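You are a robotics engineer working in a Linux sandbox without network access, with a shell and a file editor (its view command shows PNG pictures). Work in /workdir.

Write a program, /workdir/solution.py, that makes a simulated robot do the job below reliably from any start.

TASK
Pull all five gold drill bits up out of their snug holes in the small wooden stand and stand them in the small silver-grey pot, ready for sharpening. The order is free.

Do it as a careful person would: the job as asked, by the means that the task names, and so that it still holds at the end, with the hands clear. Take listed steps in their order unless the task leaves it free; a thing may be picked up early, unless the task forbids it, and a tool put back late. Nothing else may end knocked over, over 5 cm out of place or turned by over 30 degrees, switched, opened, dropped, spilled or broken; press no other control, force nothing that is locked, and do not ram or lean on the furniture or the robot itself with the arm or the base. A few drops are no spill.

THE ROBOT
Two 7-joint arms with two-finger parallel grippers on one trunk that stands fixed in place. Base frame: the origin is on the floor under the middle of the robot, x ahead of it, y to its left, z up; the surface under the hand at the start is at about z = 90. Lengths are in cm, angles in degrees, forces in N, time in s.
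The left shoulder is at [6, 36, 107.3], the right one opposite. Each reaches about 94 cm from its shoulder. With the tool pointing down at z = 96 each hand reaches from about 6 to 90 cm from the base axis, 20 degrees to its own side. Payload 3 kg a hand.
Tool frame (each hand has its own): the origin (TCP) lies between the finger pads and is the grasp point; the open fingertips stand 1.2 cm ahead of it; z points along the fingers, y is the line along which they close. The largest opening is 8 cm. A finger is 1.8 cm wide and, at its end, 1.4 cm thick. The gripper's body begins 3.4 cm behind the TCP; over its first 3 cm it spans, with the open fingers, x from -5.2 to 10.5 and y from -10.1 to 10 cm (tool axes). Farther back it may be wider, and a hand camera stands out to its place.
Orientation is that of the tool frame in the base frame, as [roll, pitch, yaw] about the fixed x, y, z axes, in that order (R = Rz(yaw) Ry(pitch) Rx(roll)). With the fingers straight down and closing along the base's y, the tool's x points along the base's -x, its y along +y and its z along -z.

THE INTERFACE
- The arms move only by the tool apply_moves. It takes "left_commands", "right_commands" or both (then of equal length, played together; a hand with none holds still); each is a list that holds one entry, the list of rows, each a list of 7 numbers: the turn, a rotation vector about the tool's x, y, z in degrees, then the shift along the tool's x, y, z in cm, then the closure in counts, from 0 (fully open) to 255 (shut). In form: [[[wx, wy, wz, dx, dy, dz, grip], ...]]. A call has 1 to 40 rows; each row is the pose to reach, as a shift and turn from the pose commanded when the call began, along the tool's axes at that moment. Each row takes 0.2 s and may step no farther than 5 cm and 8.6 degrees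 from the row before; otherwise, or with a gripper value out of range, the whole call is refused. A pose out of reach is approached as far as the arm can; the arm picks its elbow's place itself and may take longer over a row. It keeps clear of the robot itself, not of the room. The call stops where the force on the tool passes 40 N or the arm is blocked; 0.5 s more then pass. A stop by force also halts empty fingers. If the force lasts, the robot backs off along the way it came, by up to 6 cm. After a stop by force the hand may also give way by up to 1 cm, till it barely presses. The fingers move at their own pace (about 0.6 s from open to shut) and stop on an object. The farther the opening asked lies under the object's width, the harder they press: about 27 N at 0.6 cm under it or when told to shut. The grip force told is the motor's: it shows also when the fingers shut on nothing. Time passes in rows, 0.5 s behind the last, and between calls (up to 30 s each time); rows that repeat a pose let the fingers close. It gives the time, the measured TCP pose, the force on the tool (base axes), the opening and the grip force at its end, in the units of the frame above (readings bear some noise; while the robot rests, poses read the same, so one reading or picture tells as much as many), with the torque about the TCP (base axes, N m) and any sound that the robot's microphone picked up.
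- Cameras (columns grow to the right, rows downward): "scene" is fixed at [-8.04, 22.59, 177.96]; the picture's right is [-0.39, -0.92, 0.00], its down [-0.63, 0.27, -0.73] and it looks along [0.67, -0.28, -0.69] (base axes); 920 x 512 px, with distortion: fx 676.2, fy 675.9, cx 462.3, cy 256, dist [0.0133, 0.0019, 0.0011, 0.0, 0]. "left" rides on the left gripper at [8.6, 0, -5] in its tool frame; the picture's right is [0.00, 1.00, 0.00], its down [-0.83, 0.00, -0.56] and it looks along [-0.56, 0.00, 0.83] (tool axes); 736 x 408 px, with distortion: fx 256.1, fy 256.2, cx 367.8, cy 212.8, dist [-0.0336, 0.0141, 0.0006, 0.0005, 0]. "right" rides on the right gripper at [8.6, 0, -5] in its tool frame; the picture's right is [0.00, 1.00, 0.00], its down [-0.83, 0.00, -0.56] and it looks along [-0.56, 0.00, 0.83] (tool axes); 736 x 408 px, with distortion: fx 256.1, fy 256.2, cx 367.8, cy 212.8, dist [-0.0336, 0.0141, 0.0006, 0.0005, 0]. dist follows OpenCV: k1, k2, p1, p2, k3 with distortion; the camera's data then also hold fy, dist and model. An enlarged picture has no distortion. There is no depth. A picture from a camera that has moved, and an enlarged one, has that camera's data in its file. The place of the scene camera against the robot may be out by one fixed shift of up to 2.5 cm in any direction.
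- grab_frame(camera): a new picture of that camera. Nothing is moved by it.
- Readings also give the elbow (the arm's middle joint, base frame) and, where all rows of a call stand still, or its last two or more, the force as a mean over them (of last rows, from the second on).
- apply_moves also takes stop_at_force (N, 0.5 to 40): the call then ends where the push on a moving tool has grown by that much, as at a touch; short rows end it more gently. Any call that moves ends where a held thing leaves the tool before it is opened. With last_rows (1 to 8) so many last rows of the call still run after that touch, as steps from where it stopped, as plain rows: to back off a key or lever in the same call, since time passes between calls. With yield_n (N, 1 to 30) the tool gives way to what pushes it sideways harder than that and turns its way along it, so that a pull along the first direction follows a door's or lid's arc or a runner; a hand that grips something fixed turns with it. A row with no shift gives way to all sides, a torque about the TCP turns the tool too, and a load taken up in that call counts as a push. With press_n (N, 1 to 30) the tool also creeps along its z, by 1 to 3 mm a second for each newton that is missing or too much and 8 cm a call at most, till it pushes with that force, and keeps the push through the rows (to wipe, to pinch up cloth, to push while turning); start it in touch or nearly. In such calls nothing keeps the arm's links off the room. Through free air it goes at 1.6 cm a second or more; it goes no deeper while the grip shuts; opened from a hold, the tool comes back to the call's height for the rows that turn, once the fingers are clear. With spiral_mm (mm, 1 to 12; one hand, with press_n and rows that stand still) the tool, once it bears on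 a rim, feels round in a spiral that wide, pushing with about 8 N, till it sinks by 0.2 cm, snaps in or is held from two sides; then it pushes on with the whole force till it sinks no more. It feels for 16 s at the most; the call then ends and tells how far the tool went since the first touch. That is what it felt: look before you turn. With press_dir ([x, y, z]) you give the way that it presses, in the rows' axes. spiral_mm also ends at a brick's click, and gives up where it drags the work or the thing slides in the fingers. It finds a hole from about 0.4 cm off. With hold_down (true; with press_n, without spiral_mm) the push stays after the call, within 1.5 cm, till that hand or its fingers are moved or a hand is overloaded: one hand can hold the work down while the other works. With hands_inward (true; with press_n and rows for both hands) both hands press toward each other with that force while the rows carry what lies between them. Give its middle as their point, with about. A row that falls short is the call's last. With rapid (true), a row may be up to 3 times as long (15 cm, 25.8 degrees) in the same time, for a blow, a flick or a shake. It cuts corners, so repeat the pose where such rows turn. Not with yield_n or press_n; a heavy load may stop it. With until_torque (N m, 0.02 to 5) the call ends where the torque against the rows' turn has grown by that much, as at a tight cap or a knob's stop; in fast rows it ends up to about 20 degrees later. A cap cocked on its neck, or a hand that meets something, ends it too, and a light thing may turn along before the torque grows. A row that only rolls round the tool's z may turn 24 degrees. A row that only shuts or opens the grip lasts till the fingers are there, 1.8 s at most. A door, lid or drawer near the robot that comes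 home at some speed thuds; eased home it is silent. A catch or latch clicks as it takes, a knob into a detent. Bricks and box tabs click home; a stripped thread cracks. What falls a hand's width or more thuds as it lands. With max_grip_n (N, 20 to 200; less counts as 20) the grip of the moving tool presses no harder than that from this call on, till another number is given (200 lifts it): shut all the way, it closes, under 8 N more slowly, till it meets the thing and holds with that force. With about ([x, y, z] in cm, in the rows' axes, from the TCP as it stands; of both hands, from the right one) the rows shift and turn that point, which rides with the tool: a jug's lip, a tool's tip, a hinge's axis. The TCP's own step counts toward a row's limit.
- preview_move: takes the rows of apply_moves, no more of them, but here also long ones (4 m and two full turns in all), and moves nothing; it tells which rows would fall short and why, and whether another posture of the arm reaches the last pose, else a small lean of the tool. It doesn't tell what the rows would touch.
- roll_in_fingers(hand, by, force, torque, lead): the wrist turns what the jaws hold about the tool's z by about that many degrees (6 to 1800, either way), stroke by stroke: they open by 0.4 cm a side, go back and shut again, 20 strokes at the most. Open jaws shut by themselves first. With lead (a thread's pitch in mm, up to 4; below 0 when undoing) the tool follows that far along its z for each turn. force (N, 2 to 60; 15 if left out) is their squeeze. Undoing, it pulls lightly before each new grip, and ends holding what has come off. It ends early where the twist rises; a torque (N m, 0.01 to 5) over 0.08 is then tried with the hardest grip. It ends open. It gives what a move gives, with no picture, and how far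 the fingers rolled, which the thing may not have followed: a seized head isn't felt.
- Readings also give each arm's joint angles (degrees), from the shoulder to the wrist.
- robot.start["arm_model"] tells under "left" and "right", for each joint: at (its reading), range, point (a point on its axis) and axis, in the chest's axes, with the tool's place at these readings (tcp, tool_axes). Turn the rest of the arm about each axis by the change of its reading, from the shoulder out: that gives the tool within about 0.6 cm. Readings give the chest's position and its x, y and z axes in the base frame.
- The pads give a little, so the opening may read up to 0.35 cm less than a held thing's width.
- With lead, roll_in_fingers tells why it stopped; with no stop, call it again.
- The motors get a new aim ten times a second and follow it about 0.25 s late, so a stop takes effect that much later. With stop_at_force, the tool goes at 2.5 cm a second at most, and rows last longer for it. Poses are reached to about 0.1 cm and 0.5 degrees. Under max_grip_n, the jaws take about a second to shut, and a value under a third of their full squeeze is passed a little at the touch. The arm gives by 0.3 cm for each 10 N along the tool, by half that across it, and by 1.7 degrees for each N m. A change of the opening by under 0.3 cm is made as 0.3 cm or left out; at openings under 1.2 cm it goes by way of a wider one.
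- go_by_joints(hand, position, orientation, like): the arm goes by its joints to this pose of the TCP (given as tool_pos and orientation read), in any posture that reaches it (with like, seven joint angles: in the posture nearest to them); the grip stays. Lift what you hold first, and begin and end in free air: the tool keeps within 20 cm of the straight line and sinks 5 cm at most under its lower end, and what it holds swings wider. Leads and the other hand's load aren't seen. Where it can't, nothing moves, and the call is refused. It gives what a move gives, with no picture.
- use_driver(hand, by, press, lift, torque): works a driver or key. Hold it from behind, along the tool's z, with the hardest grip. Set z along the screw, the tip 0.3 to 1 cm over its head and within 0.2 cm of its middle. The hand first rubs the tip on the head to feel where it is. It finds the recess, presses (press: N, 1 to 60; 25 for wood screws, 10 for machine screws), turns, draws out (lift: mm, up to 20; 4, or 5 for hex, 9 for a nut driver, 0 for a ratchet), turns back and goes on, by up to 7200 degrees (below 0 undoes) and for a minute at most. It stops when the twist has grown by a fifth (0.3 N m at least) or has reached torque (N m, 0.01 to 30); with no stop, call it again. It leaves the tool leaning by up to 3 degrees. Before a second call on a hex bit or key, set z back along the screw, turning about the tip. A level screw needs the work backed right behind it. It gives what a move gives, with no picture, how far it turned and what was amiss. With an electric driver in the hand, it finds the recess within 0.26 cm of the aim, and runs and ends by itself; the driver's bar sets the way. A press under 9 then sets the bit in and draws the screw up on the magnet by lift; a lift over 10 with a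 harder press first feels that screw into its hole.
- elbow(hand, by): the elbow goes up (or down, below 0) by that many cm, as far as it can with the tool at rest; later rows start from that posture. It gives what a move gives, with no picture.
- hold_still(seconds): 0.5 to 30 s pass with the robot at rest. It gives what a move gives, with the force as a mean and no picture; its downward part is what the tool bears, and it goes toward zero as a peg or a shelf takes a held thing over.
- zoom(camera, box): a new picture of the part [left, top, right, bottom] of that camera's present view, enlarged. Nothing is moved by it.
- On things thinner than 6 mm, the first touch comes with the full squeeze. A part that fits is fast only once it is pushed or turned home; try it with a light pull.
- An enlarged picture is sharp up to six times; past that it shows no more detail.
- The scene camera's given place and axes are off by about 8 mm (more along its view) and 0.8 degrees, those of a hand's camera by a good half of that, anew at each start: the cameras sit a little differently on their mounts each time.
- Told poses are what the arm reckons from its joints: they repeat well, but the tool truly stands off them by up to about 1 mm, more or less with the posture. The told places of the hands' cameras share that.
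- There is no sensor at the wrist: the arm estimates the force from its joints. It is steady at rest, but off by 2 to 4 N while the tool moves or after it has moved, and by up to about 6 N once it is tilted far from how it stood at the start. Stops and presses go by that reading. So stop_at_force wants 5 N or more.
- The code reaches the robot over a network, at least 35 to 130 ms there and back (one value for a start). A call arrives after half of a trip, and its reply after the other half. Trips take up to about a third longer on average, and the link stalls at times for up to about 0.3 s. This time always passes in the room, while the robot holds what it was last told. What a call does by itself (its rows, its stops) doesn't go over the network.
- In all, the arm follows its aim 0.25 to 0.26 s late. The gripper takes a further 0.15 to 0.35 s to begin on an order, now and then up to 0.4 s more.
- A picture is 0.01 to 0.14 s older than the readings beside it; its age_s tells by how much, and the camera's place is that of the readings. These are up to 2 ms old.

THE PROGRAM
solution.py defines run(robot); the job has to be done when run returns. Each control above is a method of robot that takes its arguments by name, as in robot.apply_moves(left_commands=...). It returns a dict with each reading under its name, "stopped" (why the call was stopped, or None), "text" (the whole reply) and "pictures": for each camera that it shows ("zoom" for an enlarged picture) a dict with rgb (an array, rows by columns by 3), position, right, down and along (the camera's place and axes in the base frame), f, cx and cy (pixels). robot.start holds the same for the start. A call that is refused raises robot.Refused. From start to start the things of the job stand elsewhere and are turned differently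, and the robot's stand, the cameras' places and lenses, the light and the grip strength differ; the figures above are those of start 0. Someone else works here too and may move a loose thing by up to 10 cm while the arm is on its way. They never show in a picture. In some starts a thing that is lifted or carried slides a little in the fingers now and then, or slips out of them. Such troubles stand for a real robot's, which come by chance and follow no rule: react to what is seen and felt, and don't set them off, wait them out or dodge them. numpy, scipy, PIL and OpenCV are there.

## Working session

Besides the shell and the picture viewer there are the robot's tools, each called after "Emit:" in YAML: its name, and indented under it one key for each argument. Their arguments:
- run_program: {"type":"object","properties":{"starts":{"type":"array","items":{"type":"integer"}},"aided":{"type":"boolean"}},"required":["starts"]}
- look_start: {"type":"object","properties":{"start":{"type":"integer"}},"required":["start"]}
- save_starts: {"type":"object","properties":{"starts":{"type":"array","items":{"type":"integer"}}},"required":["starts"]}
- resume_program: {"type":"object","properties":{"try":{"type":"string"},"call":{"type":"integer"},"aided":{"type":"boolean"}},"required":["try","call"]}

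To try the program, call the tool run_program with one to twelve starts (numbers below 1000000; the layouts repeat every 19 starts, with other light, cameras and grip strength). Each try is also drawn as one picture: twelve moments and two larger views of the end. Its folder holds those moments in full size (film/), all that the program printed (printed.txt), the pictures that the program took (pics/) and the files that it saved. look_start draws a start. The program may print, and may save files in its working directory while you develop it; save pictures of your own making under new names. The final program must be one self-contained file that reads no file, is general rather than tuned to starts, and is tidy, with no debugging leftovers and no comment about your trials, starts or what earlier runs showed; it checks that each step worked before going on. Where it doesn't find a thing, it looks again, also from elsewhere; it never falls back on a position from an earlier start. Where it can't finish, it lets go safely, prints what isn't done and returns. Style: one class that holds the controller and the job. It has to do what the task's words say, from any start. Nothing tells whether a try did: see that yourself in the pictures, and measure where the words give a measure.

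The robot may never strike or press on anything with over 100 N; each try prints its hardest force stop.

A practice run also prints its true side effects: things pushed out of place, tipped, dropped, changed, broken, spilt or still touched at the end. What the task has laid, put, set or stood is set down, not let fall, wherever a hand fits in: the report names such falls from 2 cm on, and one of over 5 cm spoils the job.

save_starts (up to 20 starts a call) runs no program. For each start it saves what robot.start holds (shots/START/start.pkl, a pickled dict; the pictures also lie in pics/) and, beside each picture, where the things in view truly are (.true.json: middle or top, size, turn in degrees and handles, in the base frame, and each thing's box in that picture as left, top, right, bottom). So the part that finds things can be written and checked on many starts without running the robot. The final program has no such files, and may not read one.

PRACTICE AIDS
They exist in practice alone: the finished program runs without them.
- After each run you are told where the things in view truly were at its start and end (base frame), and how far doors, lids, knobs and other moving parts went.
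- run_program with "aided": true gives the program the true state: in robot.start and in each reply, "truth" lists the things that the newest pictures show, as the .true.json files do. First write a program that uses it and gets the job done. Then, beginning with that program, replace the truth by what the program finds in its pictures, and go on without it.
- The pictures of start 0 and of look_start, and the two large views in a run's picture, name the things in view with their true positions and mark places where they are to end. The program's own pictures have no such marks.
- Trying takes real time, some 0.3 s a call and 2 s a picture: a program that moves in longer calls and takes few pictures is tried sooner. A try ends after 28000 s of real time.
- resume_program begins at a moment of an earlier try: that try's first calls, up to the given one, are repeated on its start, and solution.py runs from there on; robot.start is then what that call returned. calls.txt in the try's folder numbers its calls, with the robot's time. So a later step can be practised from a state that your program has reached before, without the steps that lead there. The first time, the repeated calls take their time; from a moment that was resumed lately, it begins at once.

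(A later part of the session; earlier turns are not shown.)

View /tmp/a.png

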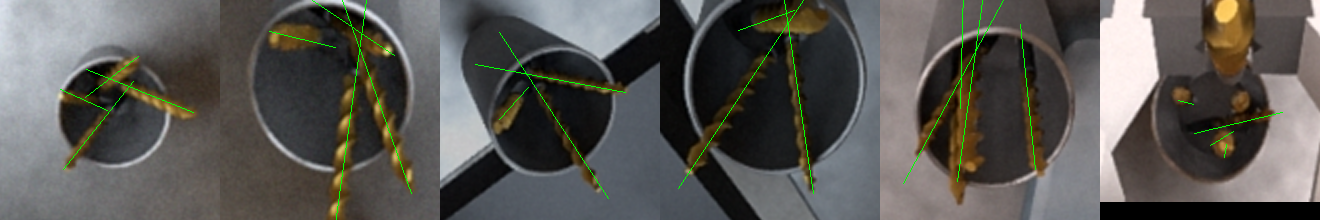

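Emit:
run_program:
  starts: [11,12,13,14,15,16,17,18]
  aided: true

```text
start 11: the program crashed; ended at 52 s after 31 calls; force stops 0; side effects: bit is still touched; picture: runs/010_start11/film.png
truly, at the start (base frame, cm): drill bit middle [75.0, 18.0, 97.5], turned -90.0 degrees; brush pot middle [27.8, 13.5, 94.3], turned -89.0 degrees; drill bit middle [75.0, 21.0, 97.1], turned -90.0 degrees; drill bit middle [75.0, 24.0, 96.7], turned -90.0 degrees; drill bit middle [75.0, 27.0, 96.3], turned -90.0 degrees; drill bit middle [75.0, 30.0, 95.9], turned -90.0 degrees; sisal buffing wheel middle [45.0, 34.0, 106.0], turned to 0.0 degrees (shut 0.0, open 360.0); spray can middle [83.0, -37.0, 100.0], turned -90.0 degrees; oil bottle middle [75.0, -27.0, 98.5], turned -90.0 degrees; door knob middle [28.0, 35.0, 92.4], turned -90.0 degrees; buffing machine switch middle [36.4, 55.0, 95.2], turned to -0.0 degrees (shut 0.0, open 50.0); plain steel plate middle [30.0, 23.0, 90.5], turned -93.0 degrees; aluminum strip middle [67.8, -70.6, 90.1], turned -10.0 degrees
truly, at the end (base frame, cm): drill bit middle [75.0, 18.0, 97.5], turned -90.0 degrees; brush pot middle [27.8, 13.5, 94.3], turned -89.0 degrees; drill bit middle [75.0, 21.0, 97.1], turned -90.0 degrees; drill bit middle [75.0, 24.0, 96.7], turned -90.0 degrees; drill bit middle [75.0, 27.0, 96.3], turned -90.0 degrees; drill bit middle [29.0, 14.6, 95.6], turned 158.0 degrees; plain steel plate middle [30.0, 23.0, 90.5], turned -93.0 degrees; spray can middle [83.0, -37.0, 100.0], turned -90.0 degrees; door knob middle [28.0, 35.0, 92.4], turned -90.0 degrees; oil bottle middle [75.0, -27.0, 98.5], turned -90.0 degrees; sisal buffing wheel middle [45.0, 34.0, 106.0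], turned to 0.0 degrees (shut 0.0, open 360.0); tapper slider middle [42.0, -48.0, 115.6], slid to 0.04 (shut 0.0, open 4.1); tapper crank middle [43.0, -52.5, 120.0], turned to 0.0 degrees (shut 0.0, open 360.0); chuck guard middle [42.4, -4.9, 127.3], turned to 0.0 degrees (shut 0.0, open 100.0); drill press chuck middle [45.0, -5.0, 125.9], turned to 0.0 degrees (shut 0.0, open 360.0); aluminum strip middle [67.8, -70.6, 90.1], turned -10.0 degrees
truly, parts that move: sisal buffing wheel turns from 0 (shut) to 360 (open) degrees: 0 at the start, 0 to 0 on the way, 0 at the end; buffing machine switch turns from 0 (shut) to 50 (open) degrees: -0 at the start, -0 to -0 on the way, -0 at the end; tapper slider slides from 0 (shut) to 41 (open) mm: 0.4 at the start, 0.4 to 0.4 on the way, 0.4 at the end; tapper crank turns from 0 (shut) to 360 (open) degrees: 0 at the start, 0 to 0 on the way, 0 at the end; drill press chuck turns from 0 (shut) to 360 (open) degrees: 0 at the start, 0 to 0 on the way, 0 at the end; chuck guard turns from 0 (shut) to 100 (open) degrees: 0 at the start, 0 to 0 on the way, 0 at the end; drill press quill slides from -1 (shut) to 62 (open) mm: -0 at the start, -0 to -0 on the way, -0 at the end
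t=52 cpu=10 calls=32
Traceback (most recent call last):
numpy._core._exceptions._UFuncOutputCastingError: Cannot cast ufunc 'multiply' output from dtype('float64') to dtype('bool') with casting rule 'same_kind'

During handling of the above exception, another exception occurred:

Traceback (most recent call last):
  File "solution.py", line 1127, in run
    try: b.run()
         ~~~~~^^
  File "solution.py", line 1092, in run
    self.stand_in_pot(bit)
    ~~~~~~~~~~~~~~~~~^^^^^
  File "solution.py", line 1055, in stand_in_pot
    if self.lower(bit, top, end):
       ~~~~~~~~~~^^^^^^^^^^^^^^^
  File "solution.py", line 1031, in lower
    self.trace("down", str(touched)[:20], short, shown, pushed, self.reading[self.hand + "_force"])
    ~~~~~~~~~~^^^^^^^^^^^^^^^^^^^^^^^^^^^^^^^^^^^^^^^^^^^^^^^^^^^^^^^^^^^^^^^^^^^^^^^^^^^^^^^^^^^^^
  File "solution.py", line 1125, in <lambda>
    BitMover.trace = lambda s, *a: print(len(p.log) - 1, "%.0f" % s.reading["time"], *[x if isinstance(x, str) else np.round(x, 2) for x in a], file=_F, flush=True)
                                                                                                                    ~~~~~~~~^^^^^^
numpy._core._exceptions._UFuncOutputCastingError: Cannot cast ufunc 'multiply' output from dtype('float64') to dtype('bool') with casting rule 'same_kind'

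start 12: the program crashed; ended at 42 s after 24 calls; force stops 0; side effects: bit is still touched; picture: runs/010_start12/film.png
truly, at the start (base frame, cm): drill bit middle [-2.0, -105.0, 97.5], turned -180.0 degrees; brush pot middle [21.6, -80.5, 94.3], turned -165.0 degrees; drill bit middle [1.0, -105.0, 97.1], turned -180.0 degrees; drill bit middle [4.0, -105.0, 96.7], turned -180.0 degrees; drill bit middle [7.0, -105.0, 96.3], turned -180.0 degrees; drill bit middle [10.0, -105.0, 95.9], turned -180.0 degrees; sisal buffing wheel middle [14.0, -75.0, 106.0], turned to 0.0 degrees (shut 0.0, open 360.0); drill press speed dial middle [-17.5, -80.0, 143.0], turned to 0.0 degrees (shut 0.0, open 120.0); door knob middle [15.0, -58.0, 92.4], turned 180.0 degrees; plain steel plate middle [3.0, -60.0, 90.5], turned 177.0 degrees; buffing machine switch middle [35.0, -66.4, 95.2], turned to -0.0 degrees (shut 0.0, open 50.0)
truly, at the end (base frame, cm): brush pot middle [21.6, -80.5, 94.3], turned -165.0 degrees; drill bit middle [7.0, -105.0, 96.3], turned -180.0 degrees; drill bit middle [21.7, -82.2, 95.6], turned 91.0 degrees; sisal buffing wheel middle [14.0, -75.0, 106.0], turned to 0.0 degrees (shut 0.0, open 360.0); buffing machine switch middle [35.0, -66.4, 95.2], turned to -0.0 degrees (shut 0.0, open 50.0); compound box middle [37.0, -100.0, 92.0], turned -172.0 degrees; door knob middle [15.0, -58.0, 92.4], turned 180.0 degrees; plain steel plate middle [3.0, -60.0, 90.5], turned 177.0 degrees; cotton buffing wheel middle [56.0, -75.0, 106.0], turned to 0.0 degrees (shut 0.0, open 360.0)
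truly, parts that move: sisal buffing wheel turns from 0 (shut) to 360 (open) degrees: 0 at the start, 0 to 0 on the way, 0 at the end; drill press speed dial turns from 0 (shut) to 120 (open) degrees: 0 at the start, 0 to 0 on the way, 0 at the end; buffing machine switch turns from 0 (shut) to 50 (open) degrees: -0 at the start, -0 to -0 on the way, -0 at the end; cotton buffing wheel turns from 0 (shut) to 360 (open) degrees: 0 at the start, 0 to 0 on the way, 0 at the end; drill press chuck turns from 0 (shut) to 360 (open) degrees: 0 at the start, 0 to 0 on the way, 0 at the end
t=41 cpu=11 calls=25
Traceback (most recent call last):
numpy._core._exceptions._UFuncOutputCastingError: Cannot cast ufunc 'multiply' output from dtype('float64') to dtype('bool') with casting rule 'same_kind'

During handling of the above exception, another exception occurred:

Traceback (most recent call last):
  File "solution.py", line 1127, in run
    try: b.run()
         ~~~~~^^
  File "solution.py", line 1092, in run
    self.stand_in_pot(bit)
    ~~~~~~~~~~~~~~~~~^^^^^
  File "solution.py", line 1055, in stand_in_pot
    if self.lower(bit, top, end):
       ~~~~~~~~~~^^^^^^^^^^^^^^^
  File "solution.py", line 1031, in lower
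    self.trace("down", str(touched)[:20], short, shown, pushed, self.reading[self.hand + "_force"])
    ~~~~~~~~~~^^^^^^^^^^^^^^^^^^^^^^^^^^^^^^^^^^^^^^^^^^^^^^^^^^^^^^^^^^^^^^^^^^^^^^^^^^^^^^^^^^^^^
  File "solution.py", line 1125, in <lambda>
    BitMover.trace = lambda s, *a: print(len(p.log) - 1, "%.0f" % s.reading["time"], *[x if isinstance(x, str) else np.round(x, 2) for x in a], file=_F, flush=True)
                                                                                                                    ~~~~~~~~^^^^^^
numpy._core._exceptions._UFuncOutputCastingError: Cannot cast ufunc 'multiply' output from dtype('float64') to dtype('bool') with casting rule 'same_kind'

start 13: the program crashed; ended at 58 s after 29 calls; force stops 0; side effects: bit is still touched; picture: runs/010_start13/film.png
truly, at the start (base frame, cm): drill bit middle [75.7, 58.7, 97.5], turned -45.0 degrees; brush pot middle [42.4, 43.8, 94.3], turned -82.0 degrees; drill bit middle [73.5, 60.8, 97.1], turned -45.0 degrees; drill bit middle [71.4, 62.9, 96.7], turned -45.0 degrees; drill bit middle [69.3, 65.1, 96.3], turned -45.0 degrees; drill bit middle [67.2, 67.2, 95.9], turned -45.0 degrees; sisal buffing wheel middle [43.1, 48.8, 106.0], turned to 0.0 degrees (shut 0.0, open 360.0); chuck guard middle [68.8, 19.4, 127.3], turned to 0.0 degrees (shut 0.0, open 100.0); drill press chuck middle [70.7, 21.2, 125.9], turned to 0.0 degrees (shut 0.0, open 360.0); door knob middle [30.4, 37.5, 92.4], turned -45.0 degrees; plain steel plate middle [40.3, 30.4, 90.5], turned -48.0 degrees; drilled steel plate middle [75.7, -6.4, 90.5], turned -48.0 degrees
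truly, at the end (base frame, cm): drill bit middle [75.7, 58.7, 97.5], turned -45.0 degrees; brush pot middle [42.4, 43.8, 94.3], turned -82.0 degrees; drill bit middle [73.5, 60.8, 97.1], turned -45.0 degrees; drill bit middle [71.4, 62.9, 96.7], turned -45.0 degrees; drill bit middle [69.3, 65.1, 96.3], turned -45.0 degrees; drill bit middle [43.4, 42.9, 95.6], turned 141.0 degrees; sisal buffing wheel middle [43.1, 48.8, 106.0], turned to 0.0 degrees (shut 0.0, open 360.0); door knob middle [30.4, 37.5, 92.4], turned -45.0 degrees; plain steel plate middle [40.3, 30.4, 90.5], turned -48.0 degrees; chuck guard middle [68.8, 19.4, 127.3], turned to 0.0 degrees (shut 0.0, open 100.0); drill press chuck middle [70.7, 21.2, 125.9], turned to 0.0 degrees (shut 0.0, open 360.0); compound box middle [44.5, 82.7, 92.0], turned -37.0 degrees; drilled steel plate middle [75.7, -6.4, 90.5], turned -48.0 degrees
truly, parts that move: sisal buffing wheel turns from 0 (shut) to 360 (open) degrees: 0 at the start, 0 to 0 on the way, 0 at the end; chuck guard turns from 0 (shut) to 100 (open) degrees: 0 at the start, 0 to 0 on the way, 0 at the end; drill press chuck turns from 0 (shut) to 360 (open) degrees: 0 at the start, 0 to 0 on the way, 0 at the end; drill press quill slides from -1 (shut) to 62 (open) mm: -0 at the start, -0 to -0 on the way, -0 at the end
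t=58 cpu=16 calls=30
Traceback (most recent call last):
numpy._core._exceptions._UFuncOutputCastingError: Cannot cast ufunc 'multiply' output from dtype('float64') to dtype('bool') with casting rule 'same_kind'

During handling of the above exception, another exception occurred:

Traceback (most recent call last):
  File "solution.py", line 1127, in run
    try: b.run()
         ~~~~~^^
  File "solution.py", line 1092, in run
    self.stand_in_pot(bit)
    ~~~~~~~~~~~~~~~~~^^^^^
  File "solution.py", line 1055, in stand_in_pot
    if self.lower(bit, top, end):
       ~~~~~~~~~~^^^^^^^^^^^^^^^
  File "solution.py", line 1031, in lower
    self.trace("down", str(touched)[:20], short, shown, pushed, self.reading[self.hand + "_force"])
    ~~~~~~~~~~^^^^^^^^^^^^^^^^^^^^^^^^^^^^^^^^^^^^^^^^^^^^^^^^^^^^^^^^^^^^^^^^^^^^^^^^^^^^^^^^^^^^^
  File "solution.py", line 1125, in <lambda>
    BitMover.trace = lambda s, *a: print(len(p.log) - 1, "%.0f" % s.reading["time"], *[x if isinstance(x, str) else np.round(x, 2) for x in a], file=_F, flush=True)
                                                                                                                    ~~~~~~~~^^^^^^
numpy._core._exceptions._UFuncOutputCastingError: Cannot cast ufunc 'multiply' output from dtype('float64') to dtype('bool') with casting rule 'same_kind'

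start 14: the program crashed; ended at 63 s after 30 calls; force stops 0; side effects: bit is still touched; picture: runs/010_start14/film.png
truly, at the start (base frame, cm): drill bit middle [75.0, -22.0, 97.5], turned -90.0 degrees; brush pot middle [50.8, 1.6, 94.3], turned -51.0 degrees; drill bit middle [75.0, -19.0, 97.1], turned -90.0 degrees; drill bit middle [75.0, -16.0, 96.7], turned -90.0 degrees; drill bit middle [75.0, -13.0, 96.3], turned -90.0 degrees; drill bit middle [75.0, -10.0, 95.9], turned -90.0 degrees; chuck guard middle [42.4, -44.9, 127.3], turned to 0.0 degrees (shut 0.0, open 100.0); drill press chuck middle [45.0, -45.0, 125.9], turned to 0.0 degrees (shut 0.0, open 360.0); sisal buffing wheel middle [45.0, -6.0, 106.0], turned to 0.0 degrees (shut 0.0, open 360.0); cotton buffing wheel middle [45.0, 36.0, 106.0], turned to 0.0 degrees (shut 0.0, open 360.0); plain steel plate middle [30.0, -17.0, 90.5], turned -93.0 degrees; buffing machine switch middle [36.4, 15.0, 95.2], turned to -0.0 degrees (shut 0.0, open 50.0); door knob middle [28.0, -5.0, 92.4], turned -90.0 degrees; compound box middle [70.0, 17.0, 92.0], turned -82.0 degrees
truly, at the end (base frame, cm): drill bit middle [75.0, -22.0, 97.5], turned -90.0 degrees; brush pot middle [50.8, 1.6, 94.3], turned -51.0 degrees; drill bit middle [75.0, -19.0, 97.1], turned -90.0 degrees; drill bit middle [75.0, -16.0, 96.7], turned -90.0 degrees; drill bit middle [75.0, -13.0, 96.3], turned -90.0 degrees; drill bit middle [51.7, 2.1, 96.1], turned -26.0 degrees; sisal buffing wheel middle [45.0, -6.0, 106.0], turned to 0.0 degrees (shut 0.0, open 360.0); compound box middle [70.0, 17.0, 92.0], turned -82.0 degrees; door knob middle [28.0, -5.0, 92.4], turned -90.0 degrees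; plain steel plate middle [30.0, -17.0, 90.5], turned -93.0 degrees; cotton buffing wheel middle [45.0, 36.0, 106.0], turned to 0.0 degrees (shut 0.0, open 360.0)
truly, parts that move: chuck guard turns from 0 (shut) to 100 (open) degrees: 0 at the start, 0 to 0 on the way, 0 at the end; drill press chuck turns from 0 (shut) to 360 (open) degrees: 0 at the start, 0 to 0 on the way, 0 at the end; sisal buffing wheel turns from 0 (shut) to 360 (open) degrees: 0 at the start, 0 to 0 on the way, 0 at the end; cotton buffing wheel turns from 0 (shut) to 360 (open) degrees: 0 at the start, 0 to 0 on the way, 0 at the end; buffing machine switch turns from 0 (shut) to 50 (open) degrees: -0 at the start, -0 to -0 on the way, -0 at the end
t=62 cpu=19 calls=31
Traceback (most recent call last):
numpy._core._exceptions._UFuncOutputCastingError: Cannot cast ufunc 'multiply' output from dtype('float64') to dtype('bool') with casting rule 'same_kind'

During handling of the above exception, another exception occurred:

Traceback (most recent call last):
  File "solution.py", line 1127, in run
    try: b.run()
         ~~~~~^^
  File "solution.py", line 1092, in run
    self.stand_in_pot(bit)
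    ~~~~~~~~~~~~~~~~~^^^^^
  File "solution.py", line 1055, in stand_in_pot
    if self.lower(bit, top, end):
       ~~~~~~~~~~^^^^^^^^^^^^^^^
  File "solution.py", line 1031, in lower
    self.trace("down", str(touched)[:20], short, shown, pushed, self.reading[self.hand + "_force"])
    ~~~~~~~~~~^^^^^^^^^^^^^^^^^^^^^^^^^^^^^^^^^^^^^^^^^^^^^^^^^^^^^^^^^^^^^^^^^^^^^^^^^^^^^^^^^^^^^
  File "solution.py", line 1125, in <lambda>
    BitMover.trace = lambda s, *a: print(len(p.log) - 1, "%.0f" % s.reading["time"], *[x if isinstance(x, str) else np.round(x, 2) for x in a], file=_F, flush=True)
                                                                                                                    ~~~~~~~~^^^^^^
numpy._core._exceptions._UFuncOutputCastingError: Cannot cast ufunc 'multiply' output from dtype('float64') to dtype('bool') with casting rule 'same_kind'

start 15: the program crashed; ended at 56 s after 29 calls; force stops 0; side effects: bit is still touched; picture: runs/010_start15/film.png
truly, at the start (base frame, cm): drill bit middle [54.4, 79.9, 97.5], turned -45.0 degrees; brush pot middle [17.5, 69.4, 94.3], turned 105.0 degrees; drill bit middle [52.3, 82.0, 97.1], turned -45.0 degrees; drill bit middle [50.2, 84.1, 96.7], turned -45.0 degrees; drill bit middle [48.1, 86.3, 96.3], turned -45.0 degrees; drill bit middle [46.0, 88.4, 95.9], turned -45.0 degrees; chuck guard middle [47.6, 40.6, 127.3], turned to 0.0 degrees (shut 0.0, open 100.0); drill press chuck middle [49.5, 42.4, 125.9], turned to 0.0 degrees (shut 0.0, open 360.0); drill press quill middle [49.5, 42.4, 136.0], slid to -0.0 (shut -0.1, open 6.2); tapper slider middle [77.8, 9.9, 115.6], slid to 0.04 (shut 0.0, open 4.1); drilled steel plate middle [54.4, 14.8, 90.5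], turned -48.0 degrees; sisal buffing wheel middle [21.9, 70.0, 106.0], turned to 0.0 degrees (shut 0.0, open 360.0); tapper crank middle [81.7, 7.4, 120.0], turned to 0.0 degrees (shut 0.0, open 360.0); plain steel plate middle [19.1, 51.6, 90.5], turned -48.0 degrees
truly, at the end (base frame, cm): drill bit middle [54.4, 79.9, 97.5], turned -45.0 degrees; brush pot middle [17.5, 69.4, 94.3], turned 105.0 degrees; drill bit middle [52.3, 82.0, 97.1], turned -45.0 degrees; drill bit middle [50.2, 84.1, 96.7], turned -45.0 degrees; drill bit middle [48.1, 86.3, 96.3], turned -45.0 degrees; drill bit middle [15.2, 69.7, 98.7], turned -49.0 degrees; sisal buffing wheel middle [21.9, 70.0, 106.0], turned to 0.0 degrees (shut 0.0, open 360.0); door knob middle [9.2, 58.7, 92.4], turned -45.0 degrees; buffing machine switch middle [1.0, 78.7, 95.2], turned to -0.0 degrees (shut 0.0, open 50.0); plain steel plate middle [19.1, 51.6, 90.5], turned -48.0 degrees; chuck guard middle [47.6, 40.6, 127.3], turned to 0.0 degrees (shut 0.0, open 100.0); drill press chuck middle [49.5, 42.4, 125.9], turned to 0.0 degrees (shut 0.0, open 360.0); drill press quill middle [49.5, 42.4, 136.0], slid to -0.0 (shut -0.1, open 6.2); compound box middle [23.3, 103.9, 92.0], turned -37.0 degrees; tapper slider middle [77.8, 9.9, 115.6], slid to 0.04 (shut 0.0, open 4.1); drilled steel plate middle [54.4, 14.8, 90.5], turned -48.0 degrees
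truly, parts that move: chuck guard turns from 0 (shut) to 100 (open) degrees: 0 at the start, 0 to 0 on the way, 0 at the end; drill press chuck turns from 0 (shut) to 360 (open) degrees: 0 at the start, 0 to 0 on the way, 0 at the end; drill press quill slides from -1 (shut) to 62 (open) mm: -0 at the start, -0 to -0 on the way, -0 at the end; tapper slider slides from 0 (shut) to 41 (open) mm: 0.4 at the start, 0.4 to 0.4 on the way, 0.4 at the end; sisal buffing wheel turns from 0 (shut) to 360 (open) degrees: 0 at the start, 0 to 0 on the way, 0 at the end; tapper crank turns from 0 (shut) to 360 (open) degrees: 0 at the start, 0 to 0 on the way, 0 at the end; buffing machine switch turns from 0 (shut) to 50 (open) degrees: -0 at the start, -0 to -0 on the way, -0 at the end; cotton buffing wheel turns from 0 (shut) to 360 (open) degrees: 0 at the start, 0 to 0 on the way, 0 at the end
t=56 cpu=13 calls=30
Traceback (most recent call last):
numpy._core._exceptions._UFuncOutputCastingError: Cannot cast ufunc 'multiply' output from dtype('float64') to dtype('bool') with casting rule 'same_kind'

During handling of the above exception, another exception occurred:

Traceback (most recent call last):
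  File "solution.py", line 1127, in run
    try: b.run()
         ~~~~~^^
  File "solution.py", line 1092, in run
    self.stand_in_pot(bit)
    ~~~~~~~~~~~~~~~~~^^^^^
  File "solution.py", line 1055, in stand_in_pot
    if self.lower(bit, top, end):
       ~~~~~~~~~~^^^^^^^^^^^^^^^
  File "solution.py", line 1031, in lower
    self.trace("down", str(touched)[:20], short, shown, pushed, self.reading[self.hand + "_force"])
    ~~~~~~~~~~^^^^^^^^^^^^^^^^^^^^^^^^^^^^^^^^^^^^^^^^^^^^^^^^^^^^^^^^^^^^^^^^^^^^^^^^^^^^^^^^^^^^^
  File "solution.py", line 1125, in <lambda>
    BitMover.trace = lambda s, *a: print(len(p.log) - 1, "%.0f" % s.reading["time"], *[x if isinstance(x, str) else np.round(x, 2) for x in a], file=_F, flush=True)
                                                                                                                    ~~~~~~~~^^^^^^
numpy._core._exceptions._UFuncOutputCastingError: Cannot cast ufunc 'multiply' output from dtype('float64') to dtype('bool') with casting rule 'same_kind'

start 16: the program crashed; ended at 40 s after 25 calls; force stops 0; side effects: bit is still touched; picture: runs/010_start16/film.png
truly, at the start (base frame, cm): drill bit middle [75.0, 8.0, 97.5], turned -90.0 degrees; brush pot middle [43.9, 3.1, 94.3], turned -145.0 degrees; drill bit middle [75.0, 11.0, 97.1], turned -90.0 degrees; drill bit middle [75.0, 14.0, 96.7], turned -90.0 degrees; drill bit middle [75.0, 17.0, 96.3], turned -90.0 degrees; drill bit middle [75.0, 20.0, 95.9], turned -90.0 degrees; tapper slider middle [42.0, -58.0, 115.6], slid to 0.04 (shut 0.0, open 4.1); tapper crank middle [43.0, -62.5, 120.0], turned to 0.0 degrees (shut 0.0, open 360.0); sisal buffing wheel middle [45.0, 24.0, 106.0], turned to 0.0 degrees (shut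 0.0, open 360.0); drilled steel plate middle [29.0, -38.0, 90.5], turned -93.0 degrees; compound box middle [70.0, 47.0, 92.0], turned -82.0 degrees; buffing machine switch middle [36.4, 45.0, 95.2], turned to -0.0 degrees (shut 0.0, open 50.0); cotton buffing wheel middle [45.0, 66.0, 106.0], turned to 0.0 degrees (shut 0.0, open 360.0); chuck guard middle [42.4, -14.9, 127.3], turned to 0.0 degrees (shut 0.0, open 100.0); strip end middle [32.0, -83.0, 90.1], turned to 0.0 degrees (shut 0.0, open 130.0); drill press chuck middle [45.0, -15.0, 125.9], turned to 0.0 degrees (shut 0.0, open 360.0)
truly, at the end (base frame, cm): drill bit middle [75.0, 8.0, 97.5], turned -90.0 degrees; brush pot middle [43.9, 3.1, 94.3], turned -145.0 degrees; drill bit middle [75.0, 11.0, 97.1], turned -90.0 degrees; drill bit middle [75.0, 14.0, 96.7], turned -90.0 degrees; drill bit middle [75.0, 17.0, 96.3], turned -90.0 degrees; drill bit middle [45.4, 3.8, 95.6], turned -108.0 degrees; tapper slider middle [42.0, -58.0, 115.6], slid to 0.04 (shut 0.0, open 4.1); tapper crank middle [43.0, -62.5, 120.0], turned to 0.0 degrees (shut 0.0, open 360.0); plain steel plate middle [30.0, 13.0, 90.5], turned -94.0 degrees; sisal buffing wheel middle [45.0, 24.0, 106.0], turned to 0.0 degrees (shut 0.0, open 360.0); door knob middle [28.0, 25.0, 92.4], turned -90.0 degrees; drilled steel plate middle [29.0, -38.0, 90.5], turned -93.0 degrees; drill press chuck middle [45.0, -15.0, 125.9], turned to 0.0 degrees (shut 0.0, open 360.0); chuck guard middle [42.4, -14.9, 127.3], turned to 0.0 degrees (shut 0.0, open 100.0); drill press quill middle [45.0, -15.0, 136.0], slid to -0.0 (shut -0.1, open 6.2); strip end middle [32.0, -83.0, 90.1], turned to 0.0 degrees (shut 0.0, open 130.0)
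truly, parts that move: tapper slider slides from 0 (shut) to 41 (open) mm: 0.4 at the start, 0.4 to 0.4 on the way, 0.4 at the end; tapper crank turns from 0 (shut) to 360 (open) degrees: 0 at the start, 0 to 0 on the way, 0 at the end; sisal buffing wheel turns from 0 (shut) to 360 (open) degrees: 0 at the start, 0 to 0 on the way, 0 at the end; buffing machine switch turns from 0 (shut) to 50 (open) degrees: -0 at the start, -0 to -0 on the way, -0 at the end; cotton buffing wheel turns from 0 (shut) to 360 (open) degrees: 0 at the start, 0 to 0 on the way, 0 at the end; chuck guard turns from 0 (shut) to 100 (open) degrees: 0 at the start, 0 to 0 on the way, 0 at the end; strip end turns from 0 (shut) to 130 (open) degrees: 0 at the start, 0 to 0 on the way, 0 at the end; drill press chuck turns from 0 (shut) to 360 (open) degrees: 0 at the start, 0 to 0 on the way, 0 at the end
t=40 cpu=9 calls=26
Traceback (most recent call last):
numpy._core._exceptions._UFuncOutputCastingError: Cannot cast ufunc 'multiply' output from dtype('float64') to dtype('bool') with casting rule 'same_kind'

During handling of the above exception, another exception occurred:

Traceback (most recent call last):
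  File "solution.py", line 1127, in run
    try: b.run()
         ~~~~~^^
  File "solution.py", line 1092, in run
    self.stand_in_pot(bit)
    ~~~~~~~~~~~~~~~~~^^^^^
  File "solution.py", line 1055, in stand_in_pot
    if self.lower(bit, top, end):
       ~~~~~~~~~~^^^^^^^^^^^^^^^
  File "solution.py", line 1031, in lower
    self.trace("down", str(touched)[:20], short, shown, pushed, self.reading[self.hand + "_force"])
    ~~~~~~~~~~^^^^^^^^^^^^^^^^^^^^^^^^^^^^^^^^^^^^^^^^^^^^^^^^^^^^^^^^^^^^^^^^^^^^^^^^^^^^^^^^^^^^^
  File "solution.py", line 1125, in <lambda>
    BitMover.trace = lambda s, *a: print(len(p.log) - 1, "%.0f" % s.reading["time"], *[x if isinstance(x, str) else np.round(x, 2) for x in a], file=_F, flush=True)
                                                                                                                    ~~~~~~~~^^^^^^
numpy._core._exceptions._UFuncOutputCastingError: Cannot cast ufunc 'multiply' output from dtype('float64') to dtype('bool') with casting rule 'same_kind'

start 17: the program crashed; ended at 44 s after 24 calls; force stops 0; side effects: bit is still touched; picture: runs/010_start17/film.png
truly, at the start (base frame, cm): drill bit middle [58.7, -82.7, 97.5], turned -135.0 degrees; brush pot middle [42.1, -72.3, 94.3], turned -119.0 degrees; drill bit middle [60.8, -80.6, 97.1], turned -135.0 degrees; drill bit middle [62.9, -78.5, 96.7], turned -135.0 degrees; drill bit middle [65.1, -76.4, 96.3], turned -135.0 degrees; drill bit middle [67.2, -74.2, 95.9], turned -135.0 degrees; sisal buffing wheel middle [48.8, -50.2, 106.0], turned to 0.0 degrees (shut 0.0, open 360.0); buffing machine switch middle [57.5, -29.3, 95.2], turned to -0.0 degrees (shut 0.0, open 50.0); cotton buffing wheel middle [78.5,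 -20.5, 106.0], turned to 0.0 degrees (shut 0.0, open 360.0); door knob middle [37.5, -37.5, 92.4], turned -135.0 degrees; drill press speed dial middle [30.0, -76.0, 143.0], turned to 0.0 degrees (shut 0.0, open 120.0); hex bar middle [73.5, -2.8, 90.9], turned -137.0 degrees; chuck guard middle [19.4, -75.9, 127.3], turned to 0.0 degrees (shut 0.0, open 100.0); plain steel plate middle [30.4, -47.4, 90.5], turned -138.0 degrees; drill press chuck middle [21.2, -77.8, 125.9], turned to 0.0 degrees (shut 0.0, open 360.0); drill press switch middle [15.8, -72.4, 144.2], turned to -0.0 degrees (shut 0.0, open 50.0)
truly, at the end (base frame, cm): drill bit middle [58.7, -82.7, 97.5], turned -135.0 degrees; brush pot middle [42.1, -72.3, 94.3], turned -119.0 degrees; drill bit middle [43.7, -71.5, 95.6], turned -108.0 degrees; sisal buffing wheel middle [48.8, -50.2, 106.0], turned to 0.0 degrees (shut 0.0, open 360.0); plain steel plate middle [30.4, -47.4, 90.5], turned -138.0 degrees; buffing machine switch middle [57.5, -29.3, 95.2], turned to -0.0 degrees (shut 0.0, open 50.0); drill press chuck middle [21.2, -77.8, 125.9], turned to 0.0 degrees (shut 0.0, open 360.0); door knob middle [37.5, -37.5, 92.4], turned -135.0 degrees; cotton buffing wheel middle [78.5, -20.5, 106.0], turned to 0.0 degrees (shut 0.0, open 360.0); chuck guard middle [19.4, -75.9, 127.3], turned to 0.0 degrees (shut 0.0, open 100.0); hex bar middle [73.5, -2.8, 90.9], turned -137.0 degrees; drill press quill middle [21.2, -77.8, 136.0], slid to -0.0 (shut -0.1, open 6.2); compound box middle [82.7, -51.6, 92.0], turned -127.0 degrees
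truly, parts that move: sisal buffing wheel turns from 0 (shut) to 360 (open) degrees: 0 at the start, 0 to 0 on the way, 0 at the end; buffing machine switch turns from 0 (shut) to 50 (open) degrees: -0 at the start, -0 to -0 on the way, -0 at the end; cotton buffing wheel turns from 0 (shut) to 360 (open) degrees: 0 at the start, 0 to 0 on the way, 0 at the end; drill press speed dial turns from 0 (shut) to 120 (open) degrees: 0 at the start, 0 to 0 on the way, 0 at the end; chuck guard turns from 0 (shut) to 100 (open) degrees: 0 at the start, 0 to 0 on the way, 0 at the end; drill press chuck turns from 0 (shut) to 360 (open) degrees: 0 at the start, 0 to 0 on the way, 0 at the end; drill press switch turns from 0 (shut) to 50 (open) degrees: -0 at the start, -0 to -0 on the way, -0 at the end; drill press quill slides from -1 (shut) to 62 (open) mm: -0 at the start, -0 to -0 on the way, -0 at the end
t=44 cpu=8 calls=25
Traceback (most recent call last):
numpy._core._exceptions._UFuncOutputCastingError: Cannot cast ufunc 'multiply' output from dtype('float64') to dtype('bool') with casting rule 'same_kind'

During handling of the above exception, another exception occurred:

Traceback (most recent call last):
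  File "solution.py", line 1127, in run
    try: b.run()
         ~~~~~^^
  File "solution.py", line 1092, in run
    self.stand_in_pot(bit)
    ~~~~~~~~~~~~~~~~~^^^^^
  File "solution.py", line 1055, in stand_in_pot
    if self.lower(bit, top, end):
       ~~~~~~~~~~^^^^^^^^^^^^^^^
  File "solution.py", line 1031, in lower
    self.trace("down", str(touched)[:20], short, shown, pushed, self.reading[self.hand + "_force"])
    ~~~~~~~~~~^^^^^^^^^^^^^^^^^^^^^^^^^^^^^^^^^^^^^^^^^^^^^^^^^^^^^^^^^^^^^^^^^^^^^^^^^^^^^^^^^^^^^
  File "solution.py", line 1125, in <lambda>
    BitMover.trace = lambda s, *a: print(len(p.log) - 1, "%.0f" % s.reading["time"], *[x if isinstance(x, str) else np.round(x, 2) for x in a], file=_F, flush=True)
                                                                                                                    ~~~~~~~~^^^^^^
numpy._core._exceptions._UFuncOutputCastingError: Cannot cast ufunc 'multiply' output from dtype('float64') to dtype('bool') with casting rule 'same_kind'

start 18: the program crashed; ended at 47 s after 24 calls; force stops 0; side effects: bit is still touched; picture: runs/010_start18/film.png
truly, at the start (base frame, cm): drill bit middle [80.0, 23.0, 97.5], turned -90.0 degrees; brush pot middle [60.1, 40.9, 94.3], turned 95.0 degrees; drill bit middle [80.0, 26.0, 97.1], turned -90.0 degrees; drill bit middle [80.0, 29.0, 96.7], turned -90.0 degrees; drill bit middle [80.0, 32.0, 96.3], turned -90.0 degrees; drill bit middle [80.0, 35.0, 95.9], turned -90.0 degrees; chuck guard middle [47.4, 0.1, 127.3], turned to 0.0 degrees (shut 0.0, open 100.0); drill press chuck middle [50.0, 0.0, 125.9], turned to 0.0 degrees (shut 0.0, open 360.0); sisal buffing wheel middle [50.0, 39.0, 106.0], turned to 0.0 degrees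 (shut 0.0, open 360.0); door knob middle [33.0, 40.0, 92.4], turned -90.0 degrees; buffing machine switch middle [41.4, 60.0, 95.2], turned to -0.0 degrees (shut 0.0, open 50.0); plain steel plate middle [35.0, 28.0, 90.5], turned -94.0 degrees; drilled steel plate middle [34.0, -23.0, 90.5], turned -93.0 degrees; tapper slider middle [47.0, -43.0, 115.6], slid to 0.04 (shut 0.0, open 4.1); cotton buffing wheel middle [50.0, 81.0, 106.0], turned to 0.0 degrees (shut 0.0, open 360.0)
truly, at the end (base frame, cm): drill bit middle [80.0, 23.0, 97.5], turned -90.0 degrees; brush pot middle [60.1, 40.9, 94.3], turned 95.0 degrees; drill bit middle [80.0, 26.0, 97.1], turned -90.0 degrees; drill bit middle [80.0, 29.0, 96.7], turned -90.0 degrees; drill bit middle [80.0, 32.0, 96.3], turned -90.0 degrees; drill bit middle [61.2, 41.9, 95.6], turned 154.0 degrees; sisal buffing wheel middle [50.0, 39.0, 106.0], turned to 0.0 degrees (shut 0.0, open 360.0); chuck guard middle [47.4, 0.1, 127.3], turned to 0.0 degrees (shut 0.0, open 100.0); drill press chuck middle [50.0, 0.0, 125.9], turned to 0.0 degrees (shut 0.0, open 360.0); compound box middle [75.0, 62.0, 92.0], turned -82.0 degrees; door knob middle [33.0, 40.0, 92.4], turned -90.0 degrees; plain steel plate middle [35.0, 28.0, 90.5], turned -94.0 degrees; drilled steel plate middle [34.0, -23.0, 90.5], turned -93.0 degrees; tapper slider middle [47.0, -43.0, 115.6], slid to 0.04 (shut 0.0, open 4.1)
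truly, parts that move: chuck guard turns from 0 (shut) to 100 (open) degrees: 0 at the start, 0 to 0 on the way, 0 at the end; drill press chuck turns from 0 (shut) to 360 (open) degrees: 0 at the start, 0 to 0 on the way, 0 at the end; sisal buffing wheel turns from 0 (shut) to 360 (open) degrees: 0 at the start, 0 to 0 on the way, 0 at the end; buffing machine switch turns from 0 (shut) to 50 (open) degrees: -0 at the start, -0 to -0 on the way, -0 at the end; tapper slider slides from 0 (shut) to 41 (open) mm: 0.4 at the start, 0.4 to 0.4 on the way, 0.4 at the end; cotton buffing wheel turns from 0 (shut) to 360 (open) degrees: 0 at the start, 0 to 0 on the way, 0 at the end
t=46 cpu=10 calls=25
Traceback (most recent call last):
numpy._core._exceptions._UFuncOutputCastingError: Cannot cast ufunc 'multiply' output from dtype('float64') to dtype('bool') with casting rule 'same_kind'

During handling of the above exception, another exception occurred:

Traceback (most recent call last):
  File "solution.py", line 1127, in run
    try: b.run()
         ~~~~~^^
  File "solution.py", line 1092, in run
    self.stand_in_pot(bit)
    ~~~~~~~~~~~~~~~~~^^^^^
  File "solution.py", line 1055, in stand_in_pot
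    if self.lower(bit, top, end):
       ~~~~~~~~~~^^^^^^^^^^^^^^^
  File "solution.py", line 1031, in lower
    self.trace("down", str(touched)[:20], short, shown, pushed, self.reading[self.hand + "_force"])
    ~~~~~~~~~~^^^^^^^^^^^^^^^^^^^^^^^^^^^^^^^^^^^^^^^^^^^^^^^^^^^^^^^^^^^^^^^^^^^^^^^^^^^^^^^^^^^^^
  File "solution.py", line 1125, in <lambda>
    BitMover.trace = lambda s, *a: print(len(p.log) - 1, "%.0f" % s.reading["time"], *[x if isinstance(x, str) else np.round(x, 2) for x in a], file=_F, flush=True)
                                                                                                                    ~~~~~~~~^^^^^^
numpy._core._exceptions._UFuncOutputCastingError: Cannot cast ufunc 'multiply' output from dtype('float64') to dtype('bool') with casting rule 'same_kind'
```

```bash
cd /workdir && ls && cat build.sh devtail.py && wc -l parts/*.py && cat parts/p0.py
```

```text
__pycache__
armmodel.py
build.sh
cams.py
det.py
devtail.py
handviews.pkl
lib.py
ov1.py
ov2.py
ov3.py
overlay.py
parts
phys0.pkl
pics
plan_dev.py
potfit.py
rep.py
runs
shots
sm.py
solution.py
standfit.py
start0
summ.py
summ2.py
survey0.pkl
survey1.pkl
t_plan.py
t_pot.py
t_rod.py
t_stand.py
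tr.py
tri.py
cd /workdir; cat parts/p*.py > solution.py; if [ "$1" != final ]; then cat devtail.py >> solution.py; fi; python -m py_compile solution.py


import pickle as _pk, time as _tm
class _Proxy:
    def __init__(s, r): s.r = r; s.start = r.start; s.Refused = r.Refused; s.log = [("start", {}, r.start)]
    def __getattr__(s, n):
        def f(**k):
            try: o = getattr(s.r, n)(**k)
            except s.r.Refused as e:
                s.log.append((n, k, str(e))); raise
            s.log.append((n, k, o))
            if o.get("stopped") and "stop_at_force" not in k: print(len(s.log) - 1, "STOP", n, o["stopped"], file=_F)
            return o
        return f
def run(robot):
    global _F
    _F = open("trace.txt", "w"); p = _Proxy(robot); np.set_printoptions(precision=2, suppress=True, linewidth=200)
    BitMover.trace = lambda s, *a: print(len(p.log) - 1, "%.0f" % s.reading["time"], *[x if isinstance(x, str) else np.round(x, 2) for x in a], file=_F, flush=True)
    b = BitMover(p)
    try: b.run()
    finally:
        print("t=%.0f cpu=%.0f calls=%d" % (b.reading["time"], _tm.process_time(), len(p.log)))
        _pk.dump(dict(log=p.log, to_bench=b.to_bench, mounts=b.mounts, hand=b.hand), open("log.pkl", "wb")); _F.close()
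  136 parts/p0.py
  177 parts/p1.py
  318 parts/p2.py
  187 parts/p3.py
  289 parts/p4.py
 1107 total
"""Pull five drill bits out of their wooden stand and stand them in the small grey pot.

All work is done in the bench frame, which the cameras tie to the screwed-down stand:
x points to the wall, y along the row of posts toward the small bores, z up from the floor.
Lengths are in cm, angles in radians, poses are 4 x 4 matrices.
"""
import cv2
import numpy as np
from scipy.ndimage import map_coordinates, maximum_filter
from scipy.optimize import least_squares
from scipy.sparse.csgraph import dijkstra
from scipy.spatial.distance import cdist
from scipy.spatial.transform import Rotation

HANDS = ("left", "right")
UP = np.array([0.0, 0.0, 1.0])
BENCH_TOP = 90.0
BIT_COUNT = 5

# The stand: a plank with a row of bored posts.
PLANK = np.array([-2.5, 2.5, -8.0, 14.0, BENCH_TOP, 90.8])
POSTS = np.arange(-6.0, 13.0, 3.0)
BORES = np.linspace(1.0, 0.4, 7)
POST_RADIUS, POST_TOP = 1.4, 94.8

# The pot: a thin tapered wall with a bright rim.
RIM_RADIUS, RIM_HEIGHT = 2.9, 98.42
POT_FLOOR, FLOOR_RADIUS, MOUTH_RADIUS = 90.4, 2.2, 2.7

# What is built in round the stand. Boxes are (x0, x1, y0, y1, z0, z1).
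FIXED_BOXES = [
    (-52, 19, -130, 130, 60, BENCH_TOP), (19, 40, -130, 130, 60, 200),       # bench, wall
    (-2.5, 19, -16, 130, 149.5, 200), (4, 19, -6, -4, 141, 150),             # shelf
    (-41, -3, -40, -18, 90, 93), (-39, -19, -39, -19, 106, 109),             # drill press
    (-26.5, -24, -38, -20, 109, 111.5), (-19, -6, -33.5, -24.5, 102, 109),
    (-37, -4, -35.5, -22.5, 134.5, 152), (-37.5, 9, -37, -21, 151, 162),
    (-27, -23, -23, -20, 141, 145), (-41, -36, -31, -27, 141, 147),
    (-39, -21, 22, 40, 90, 91), (-37, -23, 24, 38, 91, 100),                 # buffing machine
    (-38, -35, 25, 37, 105, 112), (-40, -37, 30, 32, 93.5, 97),
    (-50, -40, -5, 3, 90, 91), (-12, 2, 26, 40, 90, 94),                     # low things on the bench
    (0, 19, -70, -40, 90, 111), (-45, -15, -84, -62, 90, 112),               # cans, tapper
    (-40, -26, -84, -66, 112, 130),
    tuple(PLANK), (-POST_RADIUS, POST_RADIUS, -7.4, 13.4, 90, POST_TOP)]     # the stand
# Cylinders are (axis, middle, radius, half length).
FIXED_CYLINDERS = [
    (1, (-30, 10, 106), 7.5, 1.25), (1, (-30, 10, 106), 2.6, 1.75),          # buffing machine
    (1, (-30, 31, 106), 0.85, 21), (1, (-30, 31, 106), 6.6, 7.6),
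    (1, (-30, 31, 106), 5.3, 9), (1, (-30, 52, 106), 7.5, 1.5),
    (2, (-10.5, -29, 114), 3.1, 21), (2, (2.5, -29, 142), 6.5, 10),          # drill press
    (2, (-30, -29, 127), 6.8, 8), (2, (-47, 11, 92.4), 2.4, 2.4)]
# Rods are (one end, other end, radius).
FIXED_RODS = [((-23, 30, 94), (17, 23.5, 107), 0.8), ((-30, -29, 113), (-30, -29, 120), 0.5)]

# The distance map has cells of 1 cm and holds distances up to FAR.
MAP_ORIGIN, MAP_SHAPE, FAR = np.array([-105, -110, 70]), (131, 201, 115), 13.0

# About how far each joint moves the arm's outer parts for each radian.
LEVERS = np.array([60, 60, 45, 45, 22, 25, 14])


def unit(v):
    return v / np.maximum(np.linalg.norm(v, axis=-1, keepdims=True), 1e-9)


def circle(count):
    angle = np.arange(count) * 2 * np.pi / count
    return np.stack([np.cos(angle), np.sin(angle), 0 * angle], 1)


def pose_of(axes, position):
    pose = np.zeros(np.broadcast_shapes(np.shape(axes)[:-2], np.shape(position)[:-1]) + (4, 4))
    pose[..., :3, :3], pose[..., :3, 3], pose[..., 3, 3] = axes, position, 1
    return pose


def turn(vector):
    return Rotation.from_rotvec(vector).as_matrix()


def apply(pose, points):
    """Points (k, 3) carried by one pose, or by each of a stack of poses."""
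    return np.asarray(points, float) @ np.swapaxes(pose[..., :3, :3], -1, -2) + pose[..., None, :3, 3]


def shifted(pose, by):
    return pose_of(pose[..., :3, :3], pose[..., :3, 3] + by)


def rod_frame(foot, axis, side):
    """A frame at a rod's foot with z along the rod and y toward the given side."""
    across = unit(np.cross(side, axis))
    return pose_of(np.stack(np.broadcast_arrays(across, np.cross(axis, across), axis), -1), foot)


def rod_distance(points, start, end):
    along = end - start
    share = np.clip(((points - start) * along).sum(-1) / (along * along).sum(-1), 0, 1)
    return np.linalg.norm(points - start - share[..., None] * along, axis=-1)


def sample(image, pixels, outside=0.0):
    return map_coordinates(image, [pixels[..., 1], pixels[..., 0]], order=1, cval=outside)


def peaks(score, spacing, count):
    """Indices of the highest local maxima of an array."""
    found = np.argwhere(score == maximum_filter(score, spacing))
    return found[np.argsort(-score[tuple(found.T)])[:count]]


def bit_length(diameter):
    return 5.5 + 8 * diameter


class Trouble(Exception):
    """A step did not work out."""


class BitMover:
    """The controller and the job."""

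    def __init__(self, robot):
        self.robot = robot
        self.reading = dict(robot.start)
        self.random = np.random.default_rng(1)
        self.to_bench = np.eye(4)
        self.mounts = {name: np.zeros(6) for name in HANDS + ("scene",)}
        self.first_views = {name: self.make_view(name, picture) for name, picture in robot.start["pictures"].items()}
        self.arms = {hand: self.make_arm(hand) for hand in HANDS}
        self.hand = HANDS[0]
        self.grip = {hand: 0 for hand in HANDS}
        self.bits = []
        self.held = None
        self.pot = None
        self.fixed_map = self.room_map = self.map = self.make_fixed_map()
```

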